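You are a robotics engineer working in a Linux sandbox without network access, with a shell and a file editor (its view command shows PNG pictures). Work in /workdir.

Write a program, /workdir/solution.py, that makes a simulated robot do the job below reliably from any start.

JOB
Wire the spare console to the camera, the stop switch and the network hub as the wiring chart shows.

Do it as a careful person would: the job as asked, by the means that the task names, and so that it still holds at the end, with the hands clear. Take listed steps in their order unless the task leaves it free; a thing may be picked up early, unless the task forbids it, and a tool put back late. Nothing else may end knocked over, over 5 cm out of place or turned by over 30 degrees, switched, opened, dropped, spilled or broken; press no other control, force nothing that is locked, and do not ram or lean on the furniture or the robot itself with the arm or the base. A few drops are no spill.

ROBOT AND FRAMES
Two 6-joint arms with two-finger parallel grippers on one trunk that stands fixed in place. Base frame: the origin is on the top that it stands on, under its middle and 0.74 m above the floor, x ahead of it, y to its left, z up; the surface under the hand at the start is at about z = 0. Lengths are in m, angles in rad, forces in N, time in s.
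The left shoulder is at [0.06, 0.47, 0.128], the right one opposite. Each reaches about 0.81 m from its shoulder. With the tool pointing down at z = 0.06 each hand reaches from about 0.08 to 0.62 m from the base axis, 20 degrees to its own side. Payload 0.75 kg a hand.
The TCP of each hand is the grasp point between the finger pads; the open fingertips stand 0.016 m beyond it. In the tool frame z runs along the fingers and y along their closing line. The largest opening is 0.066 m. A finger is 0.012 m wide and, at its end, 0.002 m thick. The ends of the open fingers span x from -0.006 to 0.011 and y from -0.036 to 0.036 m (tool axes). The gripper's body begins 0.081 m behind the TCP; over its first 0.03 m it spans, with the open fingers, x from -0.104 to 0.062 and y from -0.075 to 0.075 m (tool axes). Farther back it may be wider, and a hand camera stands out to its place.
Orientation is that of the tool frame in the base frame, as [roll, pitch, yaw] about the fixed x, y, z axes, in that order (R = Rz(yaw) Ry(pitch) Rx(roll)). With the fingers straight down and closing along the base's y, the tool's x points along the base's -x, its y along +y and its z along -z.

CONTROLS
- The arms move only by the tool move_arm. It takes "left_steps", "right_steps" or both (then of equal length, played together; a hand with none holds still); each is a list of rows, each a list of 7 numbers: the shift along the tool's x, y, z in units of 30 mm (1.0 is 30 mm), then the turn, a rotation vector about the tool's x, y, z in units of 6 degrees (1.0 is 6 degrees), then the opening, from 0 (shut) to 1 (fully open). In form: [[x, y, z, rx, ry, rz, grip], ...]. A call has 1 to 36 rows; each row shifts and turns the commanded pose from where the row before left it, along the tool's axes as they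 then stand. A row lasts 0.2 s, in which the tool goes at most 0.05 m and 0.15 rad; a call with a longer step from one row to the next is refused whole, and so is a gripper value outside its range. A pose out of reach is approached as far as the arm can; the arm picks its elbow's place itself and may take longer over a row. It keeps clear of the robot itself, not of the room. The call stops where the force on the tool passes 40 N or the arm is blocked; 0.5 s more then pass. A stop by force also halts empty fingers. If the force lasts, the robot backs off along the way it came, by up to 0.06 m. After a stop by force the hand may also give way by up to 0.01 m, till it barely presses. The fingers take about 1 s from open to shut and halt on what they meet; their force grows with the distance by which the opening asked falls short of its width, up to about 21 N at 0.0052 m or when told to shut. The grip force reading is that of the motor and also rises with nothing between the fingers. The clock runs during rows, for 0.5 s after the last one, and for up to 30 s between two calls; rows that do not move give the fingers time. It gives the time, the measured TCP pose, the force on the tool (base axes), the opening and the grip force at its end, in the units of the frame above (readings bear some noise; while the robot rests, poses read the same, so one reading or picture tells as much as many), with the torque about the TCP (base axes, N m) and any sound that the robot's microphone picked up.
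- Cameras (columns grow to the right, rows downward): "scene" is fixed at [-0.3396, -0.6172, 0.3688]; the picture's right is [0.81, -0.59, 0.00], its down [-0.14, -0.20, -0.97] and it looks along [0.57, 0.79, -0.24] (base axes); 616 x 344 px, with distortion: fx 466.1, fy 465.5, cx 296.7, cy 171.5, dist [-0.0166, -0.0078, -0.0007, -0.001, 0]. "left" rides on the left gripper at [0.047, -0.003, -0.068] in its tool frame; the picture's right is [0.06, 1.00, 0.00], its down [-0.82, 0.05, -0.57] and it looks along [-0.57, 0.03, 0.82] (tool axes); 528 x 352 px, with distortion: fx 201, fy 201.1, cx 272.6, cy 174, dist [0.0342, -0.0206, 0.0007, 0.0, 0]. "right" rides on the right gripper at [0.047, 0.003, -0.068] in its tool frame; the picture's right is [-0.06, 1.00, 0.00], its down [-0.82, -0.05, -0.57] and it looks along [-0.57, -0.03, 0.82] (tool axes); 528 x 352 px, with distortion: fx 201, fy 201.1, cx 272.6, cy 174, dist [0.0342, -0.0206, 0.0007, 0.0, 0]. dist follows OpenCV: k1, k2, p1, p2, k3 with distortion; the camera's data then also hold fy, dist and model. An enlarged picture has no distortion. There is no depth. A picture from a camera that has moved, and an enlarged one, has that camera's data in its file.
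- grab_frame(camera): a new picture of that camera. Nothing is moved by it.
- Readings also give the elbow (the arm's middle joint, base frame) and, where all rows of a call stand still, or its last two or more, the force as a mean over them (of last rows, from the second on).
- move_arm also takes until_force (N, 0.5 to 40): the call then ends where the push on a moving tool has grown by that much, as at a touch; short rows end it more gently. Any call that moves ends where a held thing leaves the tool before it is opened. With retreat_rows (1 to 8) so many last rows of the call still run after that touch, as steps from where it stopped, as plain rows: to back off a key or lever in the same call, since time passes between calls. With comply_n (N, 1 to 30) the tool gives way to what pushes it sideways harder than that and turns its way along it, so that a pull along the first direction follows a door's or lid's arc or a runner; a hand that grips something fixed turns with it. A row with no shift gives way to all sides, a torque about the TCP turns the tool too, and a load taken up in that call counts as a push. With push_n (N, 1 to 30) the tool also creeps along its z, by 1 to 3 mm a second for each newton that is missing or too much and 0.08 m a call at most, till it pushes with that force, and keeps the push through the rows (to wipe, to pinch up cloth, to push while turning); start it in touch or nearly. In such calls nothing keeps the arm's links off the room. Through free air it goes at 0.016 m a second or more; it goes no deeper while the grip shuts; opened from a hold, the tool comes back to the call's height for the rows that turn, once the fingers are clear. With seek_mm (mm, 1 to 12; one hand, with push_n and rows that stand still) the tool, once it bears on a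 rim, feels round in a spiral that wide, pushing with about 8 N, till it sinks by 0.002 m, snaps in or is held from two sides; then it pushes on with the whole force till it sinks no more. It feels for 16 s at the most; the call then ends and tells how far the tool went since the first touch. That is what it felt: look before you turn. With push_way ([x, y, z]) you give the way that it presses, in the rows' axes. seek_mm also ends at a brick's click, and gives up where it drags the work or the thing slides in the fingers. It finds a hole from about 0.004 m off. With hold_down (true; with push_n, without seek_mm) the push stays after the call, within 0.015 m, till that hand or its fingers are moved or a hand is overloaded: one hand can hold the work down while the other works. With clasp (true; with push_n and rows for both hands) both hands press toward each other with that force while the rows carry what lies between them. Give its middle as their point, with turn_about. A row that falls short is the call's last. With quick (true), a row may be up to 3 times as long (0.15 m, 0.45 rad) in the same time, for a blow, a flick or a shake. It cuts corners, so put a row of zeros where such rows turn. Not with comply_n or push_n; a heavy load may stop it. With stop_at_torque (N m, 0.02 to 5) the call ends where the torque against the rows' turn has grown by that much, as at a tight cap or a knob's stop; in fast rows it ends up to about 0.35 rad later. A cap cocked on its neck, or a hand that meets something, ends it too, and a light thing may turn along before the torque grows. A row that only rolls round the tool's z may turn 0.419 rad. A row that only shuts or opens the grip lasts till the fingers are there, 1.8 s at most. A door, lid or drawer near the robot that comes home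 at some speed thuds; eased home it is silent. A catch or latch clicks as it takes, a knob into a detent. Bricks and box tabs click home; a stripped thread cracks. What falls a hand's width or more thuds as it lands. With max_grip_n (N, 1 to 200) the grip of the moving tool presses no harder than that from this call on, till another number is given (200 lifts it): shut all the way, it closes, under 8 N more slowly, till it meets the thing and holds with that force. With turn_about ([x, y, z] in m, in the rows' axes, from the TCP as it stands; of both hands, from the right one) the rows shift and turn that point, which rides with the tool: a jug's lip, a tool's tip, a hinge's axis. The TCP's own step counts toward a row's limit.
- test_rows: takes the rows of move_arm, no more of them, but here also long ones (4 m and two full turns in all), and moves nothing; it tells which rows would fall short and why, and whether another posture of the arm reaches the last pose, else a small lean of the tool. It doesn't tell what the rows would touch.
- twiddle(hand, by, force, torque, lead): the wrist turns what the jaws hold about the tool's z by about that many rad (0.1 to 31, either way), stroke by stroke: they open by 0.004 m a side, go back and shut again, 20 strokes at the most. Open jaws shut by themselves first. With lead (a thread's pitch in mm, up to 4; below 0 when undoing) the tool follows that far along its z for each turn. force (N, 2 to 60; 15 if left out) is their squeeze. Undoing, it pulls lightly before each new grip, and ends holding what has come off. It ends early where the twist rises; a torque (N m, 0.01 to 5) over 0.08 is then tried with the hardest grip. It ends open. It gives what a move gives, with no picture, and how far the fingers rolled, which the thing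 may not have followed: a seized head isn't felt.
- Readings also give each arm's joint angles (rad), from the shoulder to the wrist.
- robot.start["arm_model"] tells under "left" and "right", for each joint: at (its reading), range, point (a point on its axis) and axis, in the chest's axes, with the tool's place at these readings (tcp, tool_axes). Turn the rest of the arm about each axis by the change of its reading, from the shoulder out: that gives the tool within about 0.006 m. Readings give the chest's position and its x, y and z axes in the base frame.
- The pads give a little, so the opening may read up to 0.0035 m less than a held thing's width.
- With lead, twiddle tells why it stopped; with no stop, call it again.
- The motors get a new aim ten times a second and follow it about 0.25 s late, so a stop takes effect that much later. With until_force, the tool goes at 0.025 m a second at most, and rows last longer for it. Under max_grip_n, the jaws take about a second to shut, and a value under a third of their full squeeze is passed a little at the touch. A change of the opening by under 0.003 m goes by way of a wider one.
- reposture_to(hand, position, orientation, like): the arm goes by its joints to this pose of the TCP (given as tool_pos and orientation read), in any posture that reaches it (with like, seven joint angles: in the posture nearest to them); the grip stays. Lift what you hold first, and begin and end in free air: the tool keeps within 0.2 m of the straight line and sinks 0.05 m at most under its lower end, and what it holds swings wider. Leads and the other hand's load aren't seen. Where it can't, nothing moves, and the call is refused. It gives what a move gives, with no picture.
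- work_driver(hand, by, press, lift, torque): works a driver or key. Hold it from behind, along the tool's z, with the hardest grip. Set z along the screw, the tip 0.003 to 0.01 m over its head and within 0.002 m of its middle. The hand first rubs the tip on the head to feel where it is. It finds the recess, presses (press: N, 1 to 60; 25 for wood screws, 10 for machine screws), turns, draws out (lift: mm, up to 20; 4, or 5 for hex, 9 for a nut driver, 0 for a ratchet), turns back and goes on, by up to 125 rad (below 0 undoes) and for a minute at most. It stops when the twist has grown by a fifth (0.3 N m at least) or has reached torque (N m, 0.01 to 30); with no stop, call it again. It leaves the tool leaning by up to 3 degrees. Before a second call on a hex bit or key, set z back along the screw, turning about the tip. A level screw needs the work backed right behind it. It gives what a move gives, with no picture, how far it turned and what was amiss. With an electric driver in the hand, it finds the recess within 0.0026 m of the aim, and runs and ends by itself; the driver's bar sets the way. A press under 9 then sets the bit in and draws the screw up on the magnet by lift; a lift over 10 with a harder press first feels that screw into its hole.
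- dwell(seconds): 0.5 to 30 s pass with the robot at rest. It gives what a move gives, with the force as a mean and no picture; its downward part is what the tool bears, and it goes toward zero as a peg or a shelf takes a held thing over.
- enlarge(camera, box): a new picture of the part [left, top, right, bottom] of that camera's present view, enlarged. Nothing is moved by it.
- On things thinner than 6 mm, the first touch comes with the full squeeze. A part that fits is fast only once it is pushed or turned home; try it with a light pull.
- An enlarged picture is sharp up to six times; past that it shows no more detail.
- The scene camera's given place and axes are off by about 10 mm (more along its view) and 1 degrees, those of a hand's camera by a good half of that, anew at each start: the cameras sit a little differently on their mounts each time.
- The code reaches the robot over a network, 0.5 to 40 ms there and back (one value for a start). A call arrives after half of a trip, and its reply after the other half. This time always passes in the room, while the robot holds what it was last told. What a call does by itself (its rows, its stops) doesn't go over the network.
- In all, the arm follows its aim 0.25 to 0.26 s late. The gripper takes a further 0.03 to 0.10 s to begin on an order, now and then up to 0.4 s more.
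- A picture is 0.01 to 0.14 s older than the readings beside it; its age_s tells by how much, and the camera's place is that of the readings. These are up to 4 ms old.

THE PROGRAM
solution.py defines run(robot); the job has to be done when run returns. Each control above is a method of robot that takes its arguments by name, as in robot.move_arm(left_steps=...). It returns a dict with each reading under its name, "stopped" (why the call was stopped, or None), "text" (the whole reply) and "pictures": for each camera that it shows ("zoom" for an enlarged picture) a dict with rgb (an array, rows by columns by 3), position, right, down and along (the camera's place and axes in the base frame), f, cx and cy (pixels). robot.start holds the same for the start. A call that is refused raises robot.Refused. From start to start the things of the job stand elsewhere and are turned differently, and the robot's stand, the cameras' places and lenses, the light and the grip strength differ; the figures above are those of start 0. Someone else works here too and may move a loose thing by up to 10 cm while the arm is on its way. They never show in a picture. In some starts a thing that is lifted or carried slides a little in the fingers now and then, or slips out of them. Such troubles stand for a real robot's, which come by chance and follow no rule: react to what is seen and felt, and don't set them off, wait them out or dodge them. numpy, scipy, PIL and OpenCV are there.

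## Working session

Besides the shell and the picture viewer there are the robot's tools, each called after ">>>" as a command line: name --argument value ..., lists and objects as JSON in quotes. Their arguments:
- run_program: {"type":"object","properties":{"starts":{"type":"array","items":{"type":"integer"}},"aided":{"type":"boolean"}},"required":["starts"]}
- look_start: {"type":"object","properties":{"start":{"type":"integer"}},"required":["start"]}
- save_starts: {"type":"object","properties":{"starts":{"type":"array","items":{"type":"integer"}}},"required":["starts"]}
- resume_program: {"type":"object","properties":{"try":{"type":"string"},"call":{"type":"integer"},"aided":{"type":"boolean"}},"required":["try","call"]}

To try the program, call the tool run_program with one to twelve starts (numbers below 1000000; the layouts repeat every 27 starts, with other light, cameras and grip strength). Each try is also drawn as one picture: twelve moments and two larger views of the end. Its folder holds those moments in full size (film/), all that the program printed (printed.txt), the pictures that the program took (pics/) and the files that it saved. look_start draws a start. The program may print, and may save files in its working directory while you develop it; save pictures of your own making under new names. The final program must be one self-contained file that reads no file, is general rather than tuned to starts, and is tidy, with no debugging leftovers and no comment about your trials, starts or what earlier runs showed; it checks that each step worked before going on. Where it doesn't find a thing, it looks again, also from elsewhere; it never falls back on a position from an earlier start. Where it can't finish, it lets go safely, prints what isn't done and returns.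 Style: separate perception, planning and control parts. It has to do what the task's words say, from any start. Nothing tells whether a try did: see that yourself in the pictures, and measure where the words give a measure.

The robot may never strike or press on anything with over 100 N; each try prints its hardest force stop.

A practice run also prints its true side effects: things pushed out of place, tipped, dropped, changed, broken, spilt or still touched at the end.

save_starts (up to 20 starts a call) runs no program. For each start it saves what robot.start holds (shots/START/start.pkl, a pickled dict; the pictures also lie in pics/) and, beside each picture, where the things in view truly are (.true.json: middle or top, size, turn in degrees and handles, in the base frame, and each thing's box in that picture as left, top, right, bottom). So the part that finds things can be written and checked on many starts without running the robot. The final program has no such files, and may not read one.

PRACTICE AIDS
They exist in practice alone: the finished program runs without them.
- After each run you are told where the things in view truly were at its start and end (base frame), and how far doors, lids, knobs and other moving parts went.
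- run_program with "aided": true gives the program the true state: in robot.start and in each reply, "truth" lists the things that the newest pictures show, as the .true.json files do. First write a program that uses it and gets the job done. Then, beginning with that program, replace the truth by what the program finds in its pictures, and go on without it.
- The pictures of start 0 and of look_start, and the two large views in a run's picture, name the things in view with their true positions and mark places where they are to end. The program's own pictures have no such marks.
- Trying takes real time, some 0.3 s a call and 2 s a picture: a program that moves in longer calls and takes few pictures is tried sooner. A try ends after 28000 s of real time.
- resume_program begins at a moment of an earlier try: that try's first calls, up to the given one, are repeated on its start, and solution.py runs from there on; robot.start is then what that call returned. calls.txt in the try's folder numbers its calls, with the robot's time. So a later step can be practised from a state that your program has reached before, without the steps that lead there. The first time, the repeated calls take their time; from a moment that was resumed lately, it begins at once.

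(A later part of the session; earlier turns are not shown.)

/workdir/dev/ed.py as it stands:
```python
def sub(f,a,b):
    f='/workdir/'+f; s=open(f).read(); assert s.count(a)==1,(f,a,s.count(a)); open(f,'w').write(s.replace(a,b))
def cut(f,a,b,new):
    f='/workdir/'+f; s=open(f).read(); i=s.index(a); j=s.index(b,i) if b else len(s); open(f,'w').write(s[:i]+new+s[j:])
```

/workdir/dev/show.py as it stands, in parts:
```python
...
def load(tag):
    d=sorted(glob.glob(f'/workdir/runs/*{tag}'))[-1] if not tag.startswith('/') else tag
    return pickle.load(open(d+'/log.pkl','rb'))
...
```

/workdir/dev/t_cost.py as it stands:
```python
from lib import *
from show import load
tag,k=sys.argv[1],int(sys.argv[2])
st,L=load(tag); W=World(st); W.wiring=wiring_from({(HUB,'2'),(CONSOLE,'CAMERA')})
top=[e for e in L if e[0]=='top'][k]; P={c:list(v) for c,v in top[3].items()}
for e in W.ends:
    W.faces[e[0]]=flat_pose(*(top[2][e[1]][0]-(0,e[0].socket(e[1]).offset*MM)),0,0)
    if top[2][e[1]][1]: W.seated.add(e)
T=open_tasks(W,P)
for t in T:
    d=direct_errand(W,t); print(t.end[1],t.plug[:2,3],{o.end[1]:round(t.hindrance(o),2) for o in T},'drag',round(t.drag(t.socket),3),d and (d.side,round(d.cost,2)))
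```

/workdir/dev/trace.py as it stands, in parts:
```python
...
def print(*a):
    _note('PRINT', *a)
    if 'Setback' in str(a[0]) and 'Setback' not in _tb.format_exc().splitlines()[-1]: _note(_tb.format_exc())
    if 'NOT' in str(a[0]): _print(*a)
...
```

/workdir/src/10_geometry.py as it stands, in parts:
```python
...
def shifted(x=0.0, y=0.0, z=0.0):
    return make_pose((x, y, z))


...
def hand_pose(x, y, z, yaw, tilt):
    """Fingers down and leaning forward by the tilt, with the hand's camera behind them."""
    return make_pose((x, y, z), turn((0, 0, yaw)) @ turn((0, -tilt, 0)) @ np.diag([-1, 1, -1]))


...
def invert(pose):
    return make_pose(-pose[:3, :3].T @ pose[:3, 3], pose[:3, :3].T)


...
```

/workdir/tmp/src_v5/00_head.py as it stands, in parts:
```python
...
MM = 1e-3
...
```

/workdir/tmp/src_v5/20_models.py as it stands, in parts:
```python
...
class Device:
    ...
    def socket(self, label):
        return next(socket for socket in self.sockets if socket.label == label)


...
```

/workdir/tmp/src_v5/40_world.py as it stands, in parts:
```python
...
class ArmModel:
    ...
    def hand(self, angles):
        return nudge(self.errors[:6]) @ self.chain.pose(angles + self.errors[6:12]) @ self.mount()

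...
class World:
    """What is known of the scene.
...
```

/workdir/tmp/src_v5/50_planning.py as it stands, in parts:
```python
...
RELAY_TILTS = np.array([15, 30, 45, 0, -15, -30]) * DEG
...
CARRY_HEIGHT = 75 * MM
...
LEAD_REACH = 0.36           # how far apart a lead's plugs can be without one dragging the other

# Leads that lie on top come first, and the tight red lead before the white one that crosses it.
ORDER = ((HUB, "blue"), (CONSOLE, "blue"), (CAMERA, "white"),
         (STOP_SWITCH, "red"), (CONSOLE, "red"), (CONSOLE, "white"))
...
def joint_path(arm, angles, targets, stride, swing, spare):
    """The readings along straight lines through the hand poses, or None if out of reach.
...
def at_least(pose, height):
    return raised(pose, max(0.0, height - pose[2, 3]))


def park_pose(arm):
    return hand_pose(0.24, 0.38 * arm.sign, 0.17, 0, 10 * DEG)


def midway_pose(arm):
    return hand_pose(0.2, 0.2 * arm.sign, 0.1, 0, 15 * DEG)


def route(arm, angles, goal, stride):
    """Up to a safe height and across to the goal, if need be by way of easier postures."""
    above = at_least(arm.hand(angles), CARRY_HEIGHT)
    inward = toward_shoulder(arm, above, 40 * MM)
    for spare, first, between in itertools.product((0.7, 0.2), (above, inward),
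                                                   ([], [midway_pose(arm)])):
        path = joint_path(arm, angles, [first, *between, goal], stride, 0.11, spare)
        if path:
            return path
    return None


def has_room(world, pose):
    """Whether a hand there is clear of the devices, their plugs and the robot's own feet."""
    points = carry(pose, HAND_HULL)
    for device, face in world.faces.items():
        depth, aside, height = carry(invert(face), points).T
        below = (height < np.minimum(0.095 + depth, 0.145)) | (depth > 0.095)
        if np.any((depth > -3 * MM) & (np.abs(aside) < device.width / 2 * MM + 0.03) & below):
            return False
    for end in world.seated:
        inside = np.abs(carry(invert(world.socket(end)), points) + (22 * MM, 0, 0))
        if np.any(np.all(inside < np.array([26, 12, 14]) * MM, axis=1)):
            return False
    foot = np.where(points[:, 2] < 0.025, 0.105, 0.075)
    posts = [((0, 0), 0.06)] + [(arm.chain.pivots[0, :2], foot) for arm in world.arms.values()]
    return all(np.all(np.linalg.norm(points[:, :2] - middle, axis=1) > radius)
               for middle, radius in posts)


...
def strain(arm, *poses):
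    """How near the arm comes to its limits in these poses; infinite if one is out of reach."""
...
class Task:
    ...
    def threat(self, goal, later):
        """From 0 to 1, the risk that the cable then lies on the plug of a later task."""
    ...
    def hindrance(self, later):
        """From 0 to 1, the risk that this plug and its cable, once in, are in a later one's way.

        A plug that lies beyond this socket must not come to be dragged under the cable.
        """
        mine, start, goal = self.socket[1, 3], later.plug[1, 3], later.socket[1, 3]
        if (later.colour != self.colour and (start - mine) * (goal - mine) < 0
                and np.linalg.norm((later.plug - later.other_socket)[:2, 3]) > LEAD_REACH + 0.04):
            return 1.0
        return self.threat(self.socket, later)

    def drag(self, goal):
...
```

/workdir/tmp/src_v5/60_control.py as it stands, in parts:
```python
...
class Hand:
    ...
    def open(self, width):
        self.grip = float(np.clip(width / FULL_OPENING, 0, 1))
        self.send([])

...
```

```bash
cd /workdir/dev && cat > t_route.py <<'EOF'
from lib import *
st=pickle.load(open('/workdir/shots/4/start.pkl','rb')); W=World(st); rng=np.random.default_rng(0); n=bad=bad0=0; t=time.time()
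while time.time()-t<100:
    a=W.arms[rng.choice(['left','right'])]
    g=hand_pose(rng.uniform(0.05,0.42),a.sign*rng.uniform(-0.15,0.5),0.003,rng.uniform(-np.pi,np.pi),rng.choice(RELAY_TILTS))
    if strain(a,g)==np.inf: continue
    q=joint_path(a,a.home,[park_pose(a)],.05,.2,0.1)[-1]
    p=route(a,q,at_least(g,CARRY_HEIGHT),0.035); p=p and joint_path(a,p[-1],[g],0.02,0.1,0.15)
    n+=1
    if not p: bad0+=1; continue
    if route(a,p[-1],park_pose(a),0.035) is None: bad+=1; print(a.side,g[:2,3],p[-1]) if bad<6 else 0
print(n,'no way there',bad0,'no way back',bad)
EOF
python t_route.py | tail -3
python - <<'EOF'
from ed import *
cut('src/50_planning.py','    for spare, first, between in itertools.product((0.7','def has_room','''    unrolling = invert(arm.hand(angles)) @ arm.hand(angles * (1, 1, 1, 1, 1, 0))
    for spare, first in itertools.product((0.7, 0.2), (above, inward)):
        for between in ([], [midway_pose(arm)], [first @ unrolling, midway_pose(arm)]):
            path = joint_path(arm, angles, [first, *between, goal], stride, 0.11, spare)
            if path:
                return path
    return None


''')
sub('src/50_planning.py','''# Leads that lie on top come first, and the tight red lead before the white one that crosses it.
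''','''# Where nothing else decides: the blue lead, which crosses no other once it is in, comes first,
# and the tight red lead before the white plug whose cable crosses it.
''')
sub('src/50_planning.py','''        A plug that lies beyond this socket must not come to be dragged under the cable.
        """
        mine, start, goal = self.socket[1, 3], later.plug[1, 3], later.socket[1, 3]
        if (later.colour != self.colour and (start - mine) * (goal - mine) < 0
                and np.linalg.norm((later.plug - later.other_socket)[:2, 3]) > LEAD_REACH + 0.04):
            return 1.0
        return self.threat(self.socket, later)
''','''        A plug that lies beyond this socket must not come to be dragged under the cable, and one
        that lies on the cable, just behind this plug, would be towed along.
        """
        if later.colour == self.colour:
            return self.threat(self.socket, later)
        mine, start, goal = self.socket[1, 3], later.plug[1, 3], later.socket[1, 3]
        if ((start - mine) * (goal - mine) < 0
                and np.linalg.norm((later.plug - later.other_socket)[:2, 3]) > LEAD_REACH + 0.04):
            return 1.0
        is_towed = np.linalg.norm((self.plug @ shifted(-85 * MM) - later.plug)[:2, 3]) < 35 * MM
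        return max(self.threat(self.socket, later), 0.5 * is_towed)
''')
EOF
python t_route.py | tail -6; python t_cost.py 026_start175 2; python t_plan2.py 026_start175
```

```text
543 no way there 0 no way back 0
512 no way there 0 no way back 0
CAMERA [0.338 0.251] {'CAMERA': 0.0, 'DATA': 0.0, 'STOP': 0.0, 'OUT': np.float64(0.5)} drag 0 ('left', np.float64(0.0))
DATA [0.268 0.343] {'CAMERA': 0.83, 'DATA': 0.0, 'STOP': 0.0, 'OUT': 0.0} drag 0 ('left', np.float64(0.0))
STOP [0.332 0.096] {'CAMERA': 0.0, 'DATA': 0.0, 'STOP': 0.0, 'OUT': 0.0} drag 0 ('left', np.float64(0.0))
OUT [0.268 0.185] {'CAMERA': 0.0, 'DATA': 0.8, 'STOP': 0.0, 'OUT': 0.0} drag 0 ('left', np.float64(0.09))
175 rb>NET rb>2 lr>STO lr(-0.13,0.13)>(-0.09,0.10) lw>CAM lw>DAT lr>OUT
```

```bash
cd /workdir && ls && wc -l src/*.py && cat build.sh && cat src/00_head.py src/10_geometry.py src/20_models.py
```

```text
__pycache__
build.sh
dev
pics
runs
shots
solution.py
src
start0
tmp
   23 src/00_head.py
  140 src/10_geometry.py
  128 src/20_models.py
  636 src/30_vision.py
  118 src/40_world.py
  119 src/45_sight.py
  384 src/50_planning.py
  146 src/60_control.py
  463 src/70_job.py
 2157 total
#!/bin/bash
# usage: build.sh [extra dev files]
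cd /workdir
python3 - "$@" <<'P'
import glob,sys
parts=[open(f).read().strip('\n') for f in sorted(glob.glob('src/*.py'))+sys.argv[1:]]
open('solution.py','w').write('\n\n\n'.join(parts)+'\n')
P
python3 -m py_compile solution.py && wc -l solution.py
"""Wire the console to the camera, the stop switch and the hub.

Parts, in order: geometry, descriptions of the equipment, perception, planning, control, the job.

Poses are 4 x 4 matrices. The frame of a face, a socket or a plug has x along the way a plug goes
in, y to its left and z up. A hand's frame has the tool's axes and lies between the fingertips.
"""

import copy
import itertools
from collections import Counter
from dataclasses import dataclass, field, replace

import cv2
import numpy as np
from scipy.spatial.transform import Rotation

MM = 1e-3
DEG = np.pi / 180


class Setback(Exception):
    """A step did not work."""
# ======================================================================================
# Geometry
# ======================================================================================


def make_pose(position=(0, 0, 0), rotation=None):
    pose = np.eye(4)
    pose[:3, 3] = position
    if rotation is not None:
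        pose[:3, :3] = rotation
    return pose


def turn(vector):
    return cv2.Rodrigues(np.asarray(vector, float))[0]


def shifted(x=0.0, y=0.0, z=0.0):
    return make_pose((x, y, z))


def flat_pose(x, y, z, yaw):
    return make_pose((x, y, z), turn((0, 0, yaw)))


def hand_pose(x, y, z, yaw, tilt):
    """Fingers down and leaning forward by the tilt, with the hand's camera behind them."""
    return make_pose((x, y, z), turn((0, 0, yaw)) @ turn((0, -tilt, 0)) @ np.diag([-1, 1, -1]))


def nudge(step):
    """The pose of a step given as a rotation vector followed by a shift."""
    return make_pose(step[3:6], turn(step[:3]))


def invert(pose):
    return make_pose(-pose[:3, :3].T @ pose[:3, 3], pose[:3, :3].T)


def step_between(a, b):
    """The step, in the axes of a, that takes a to b."""
    rotation = Rotation.from_matrix(a[:3, :3].T @ b[:3, :3]).as_rotvec()
    return np.r_[rotation, a[:3, :3].T @ (b[:3, 3] - a[:3, 3])]


def adjoint(pose):
    """Turns a step in the axes of this pose into the same motion in its parent's axes."""
    rotation = pose[:3, :3]
    lever = np.cross(pose[:3, 3], rotation.T).T
    return np.block([[rotation, np.zeros((3, 3))], [lever, rotation]])


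def carry(pose, points):
    return np.asarray(points, float) @ pose[:3, :3].T + pose[:3, 3]


def yaw_of(pose):
    return np.arctan2(pose[1, 0], pose[0, 0])


def heading_of(pose):
    """The yaw of a hand or a plug, taken from its y axis."""
    return np.arctan2(-pose[0, 1], pose[1, 1])


def box_corners(low, high):
    return grid(*zip(low, high))


def grid(*axes):
    return np.array(list(itertools.product(*axes)), float)


def unit(vectors):
    return vectors / np.maximum(np.linalg.norm(vectors, axis=-1, keepdims=True), 1e-12)


def stiffness(turns, shifts):
    """The information matrix of a step with these standard deviations."""
    return np.diag(1 / np.r_[np.broadcast_to(turns, 3), np.broadcast_to(shifts, 3)] ** 2)


def points_along(corners, spacing, closed=True):
    """Evenly spread points on a polygon's sides, and the direction of the side at each."""
    ends = np.roll(corners, -1, axis=0)
    if not closed:
        corners, ends = corners[:-1], ends[:-1]
    lengths = np.linalg.norm(ends - corners, axis=1)
    edges = np.r_[0, np.cumsum(lengths)]
    places = np.arange(spacing / 2, edges[-1], spacing)
    side = np.searchsorted(edges, places) - 1
    tangents = unit(ends - corners)[side]
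    return corners[side] + tangents * (places - edges[side])[:, None], tangents


class Chain:
    """An arm's six joints, from the robot's own arm model."""

    JOINTS = [0, 1, 3, 4, 5, 6]

    def __init__(self, start, side):
        model = start["arm_model"][side]
        chest = make_pose(start["chest position"], np.array(start["chest axes"]).T)
        self.zero = np.array(model["at"])[self.JOINTS]
        self.limits = np.array(model["range"])[self.JOINTS]
        self.axes = unit(np.array(model["axis"])[self.JOINTS] @ chest[:3, :3].T)
        self.pivots = carry(chest, np.array(model["point"])[self.JOINTS])
        axes = Rotation.from_matrix(chest[:3, :3] @ np.array(model["tool_axes"]).T).as_matrix()
        self.tool = make_pose(carry(chest, model["tcp"]), axes)

    def links(self, angles):
        """The tool's pose, and each joint's axis and pivot."""
        moved, axes, pivots = np.eye(4), [], []
        for axis, pivot, angle in zip(self.axes, self.pivots, angles - self.zero):
            axes.append(moved[:3, :3] @ axis)
            pivots.append(moved[:3, :3] @ pivot + moved[:3, 3])
            rotation = turn(axis * angle)
            moved = moved @ make_pose(pivot - rotation @ pivot, rotation)
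        return moved @ self.tool, np.array(axes), np.array(pivots)

    def pose(self, angles):
        return self.links(angles)[0]

    def jacobian(self, angles):
        """The tool's pose, and its step in its own axes for a turn of each joint."""
        pose, axes, pivots = self.links(angles)
        own = pose[:3, :3]
        return pose, np.hstack([axes @ own, np.cross(axes, pose[:3, 3] - pivots) @ own]).T

    def solve(self, target, guess):
        """The joint angles near the guess that give this tool pose, or None."""
        angles = np.array(guess, float)
        for _ in range(40):
            pose, jacobian = self.jacobian(angles)
            error = step_between(pose, target)
            if np.abs(error).max() < 1e-6:
                return angles
            change = np.linalg.solve(jacobian.T @ jacobian + 1e-7 * np.eye(6), jacobian.T @ error)
            angles += change * min(1.0, 0.35 / max(np.abs(change).max(), 1e-12))
        return None
# ======================================================================================
# The equipment: the shapes of the parts (plain numbers are mm)
# ======================================================================================

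# Outlines of the label typeface: advance and loops, for a capital height of 100.
GLYPHS = {
    "A": (105.0, "65,100 40,100 4,0 25,0 33,26 72,26 80,0 101,0 / 67,41 38,41 52,85"),
    "B": (105.0, "98,22 97,38 88,48 74,53 85,58 91,67 92,81 87,90 78,96 64,100 10,100 10,0 68,0 "
          "79,3 91,9 / 61,60 31,60 31,84 65,83 71,77 71,67 / 77,25 70,18 31,16 31,44 66,43 76,36"),
    "C": (105.0, "89,10 101,27 83,34 76,22 65,16 53,15 41,19 33,27 28,39 27,55 30,68 38,80 52,85 "
          "70,82 81,69 100,74 92,88 78,98 56,101 34,98 19,88 9,72 6,50 9,29 19,12 31,4 45,-1 "
          "68,0"),
    "D": (105.0, "73,95 58,99 10,100 10,0 60,1 76,6 88,16 96,33 99,51 95,72 85,87 / 71,73 77,62 "
          "77,43 73,31 66,21 58,17 31,16 31,84 62,81"),
    "E": (96.9, "91,0 91,16 31,16 31,43 84,43 84,59 31,59 31,84 88,84 88,100 10,100 10,0"),
    "H": (105.0, "95,100 74,100 74,60 31,60 31,100 10,100 10,0 31,0 31,43 74,43 74,0 95,0"),
    "I": (40.4, "31,0 31,100 10,100 10,0"),
    "K": (105.0, "57,58 100,100 76,100 31,55 31,100 10,100 10,0 31,0 31,36 43,46 79,0 104,0"),
    "L": (88.8, "84,16 31,16 31,100 10,100 10,0 84,0"),
    "M": (121.1, "111,100 83,100 61,25 38,100 10,100 10,0 28,0 27,82 53,0 68,0 93,82 93,0 111,0"),
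    "N": (105.0, "95,100 77,100 78,22 34,100 10,100 10,0 28,0 27,77 71,0 95,0"),
    "O": (113.1, "104,72 94,88 78,98 56,101 35,98 19,88 9,72 6,50 9,29 19,12 35,2 56,-1 77,2 "
          "93,13 103,29 107,50 / 85,46 78,24 69,17 60,15 47,16 37,22 30,33 27,46 29,65 35,76 "
          "44,83 60,85 71,81 81,71"),
    "P": (96.9, "63,99 10,100 10,0 31,0 31,35 66,36 77,40 85,48 91,59 92,72 88,85 82,92 / 71,64 "
          "65,55 55,51 31,51 31,84 57,84 68,78"),
    "R": (105.0, "75,42 88,49 96,60 96,77 90,90 79,97 68,100 10,100 10,0 31,0 31,38 55,38 78,0 "
          "102,0 / 75,64 69,56 31,54 31,84 66,83 75,76"),
    "S": (96.9, "91,25 90,37 86,46 72,55 36,65 31,69 29,75 34,84 48,87 62,83 68,74 89,76 83,90 "
          "71,98 53,101 32,100 19,94 11,85 9,77 14,58 27,48 64,38 70,32 71,24 62,16 46,14 31,19 "
          "24,29 4,26 9,14 21,4 39,-1 67,1 83,8"),
    "T": (88.8, "2,100 2,84 34,84 34,0 55,0 55,84 87,84 87,100"),
    "U": (105.0, "37,0 61,-1 78,4 89,15 96,34 96,100 75,100 74,32 66,19 52,15 38,18 30,31 30,100 "
          "9,100 9,29 13,17 23,6"),
    "W": (137.2, "137,100 116,100 98,20 81,100 57,100 39,20 21,100 0,100 26,0 51,0 69,79 86,0 "
          "111,0"),
    "Y": (96.9, "59,41 95,100 73,100 48,58 24,100 2,100 38,41 38,0 59,0"),
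    "1": (80.8, "77,0 77,15 54,15 54,100 35,100 10,84 10,68 34,83 34,15 9,15 9,0"),
    "2": (80.8, "75,0 75,16 29,16 36,26 62,49 71,62 72,83 67,92 60,97 48,101 30,100 19,96 11,88 "
          "6,73 26,72 30,82 40,86 50,82 53,71 47,59 10,22 5,14 5,0"),
    " ": (40.4, ""),
}
KERNING = {"AT": -10.8, "TA": -10.8, "TO": -2.6, "P ": -2.6}

SOCKET_HEIGHT = 35 * MM
UPPER_LABEL_HEIGHT = 54 * MM
LOWER_LABEL_HEIGHT = 10 * MM
BOOT_WIDTH = 8 * MM         # of the sleeve in which a cable leaves its plug
RIM_WIDTH = 0.7 * MM
RIM_SIZES = {"white": (13.97, 6.33), "red": (8.05, 8.05), "blue": (13.67, 9.82)}


@dataclass(frozen=True)
class Socket:
    label: str
    letter_height: float
    offset: float       # to the left of the face's middle
    takes: str          # the colour of the plug that fits


@dataclass(frozen=True)
class Device:
    name: str
    letter_height: float
    dark_letters: bool
    width: float
    sockets: tuple

    def socket(self, label):
        return next(socket for socket in self.sockets if socket.label == label)


STOP_SWITCH = Device("STOP SWITCH", 4.76, True, 62, (Socket("OUT", 7.91, 0, "red"),))
CAMERA = Device("CAMERA", 7.22, False, 70, (Socket("DATA", 8.14, 0, "white"),))
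CONSOLE = Device("CONSOLE", 6.57, False, 218, (
    Socket("KEYS", 7.90, 78, "white"), Socket("STOP", 7.91, 26, "red"),
    Socket("CAMERA", 6.04, -26, "white"), Socket("NET", 8.09, -78, "blue")))
HUB = Device("HUB", 7.25, False, 158, (
    Socket("1", 8.2, 52, "blue"), Socket("2", 8.15, 0, "blue"),
    Socket("UPLINK", 7.12, -52, "blue")))
DEVICES = (STOP_SWITCH, CAMERA, CONSOLE, HUB)

# A lead's end is named by the device and the label of its socket.
COLOUR_AT = {(device, socket.label): socket.takes
             for device in DEVICES for socket in device.sockets}


@dataclass(frozen=True)
class PlugShape:
    """A plug's frame lies at its shoulder, where the metal nose leaves the coloured body."""
    body: tuple         # length, width, height
    nose: tuple
    chamfer: float      # length of the nose's tapered end
    rounding: float     # radius of the body's edges
    is_round: bool

    @property
    def size(self):
        return np.array(self.body) * MM

    @property
    def reach(self):
        """How far the nose goes into a socket."""
        return self.nose[0] * MM

    def width_at(self, along):
        """What fingers must straddle this far ahead of the body's middle."""
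        return self.size[1] if abs(along) < self.size[0] / 2 + 8 * MM else BOOT_WIDTH

    def box(self, margin):
        length, width, height = self.size
        half = np.array([0, width, height]) / 2 + margin
        return box_corners(-half - (length, 0, 0), half + (self.reach, 0, 0))


PLUG_SHAPES = {
    "white": PlugShape((32, 16.8, 10.4), (9, 12, 4.5), 2.0, 1.2, False),
    "red": PlugShape((36, 13.9, 13.9), (30, 6.3, 6.3), 2.5, 0.5, True),
    "blue": PlugShape((28, 15, 13.3), (13, 11.8, 7.8), 2.0, 1.2, False),
}

# A finger's silhouette as its own camera sees it, in the hand's frame, with y counted outward
# from the shut position: the far edge, the tip, the near edge.
FINGER_OUTLINE = np.array([(-13.75, 2.33, -25), (-5, -0.13, 0), (5, -0.13, 0), (5, 1.7, 0),
                           (10.06, 12.83, -25)]) * MM
FINGER_BASE = np.array([(-26.0, 5.7, -60), (15.5, 5.7, -55), (16.5, 30, -55)]) * MM
HAND_IN_TOOL = shifted(2.5 * MM, 0, 16 * MM)
FULL_OPENING = 66 * MM
```

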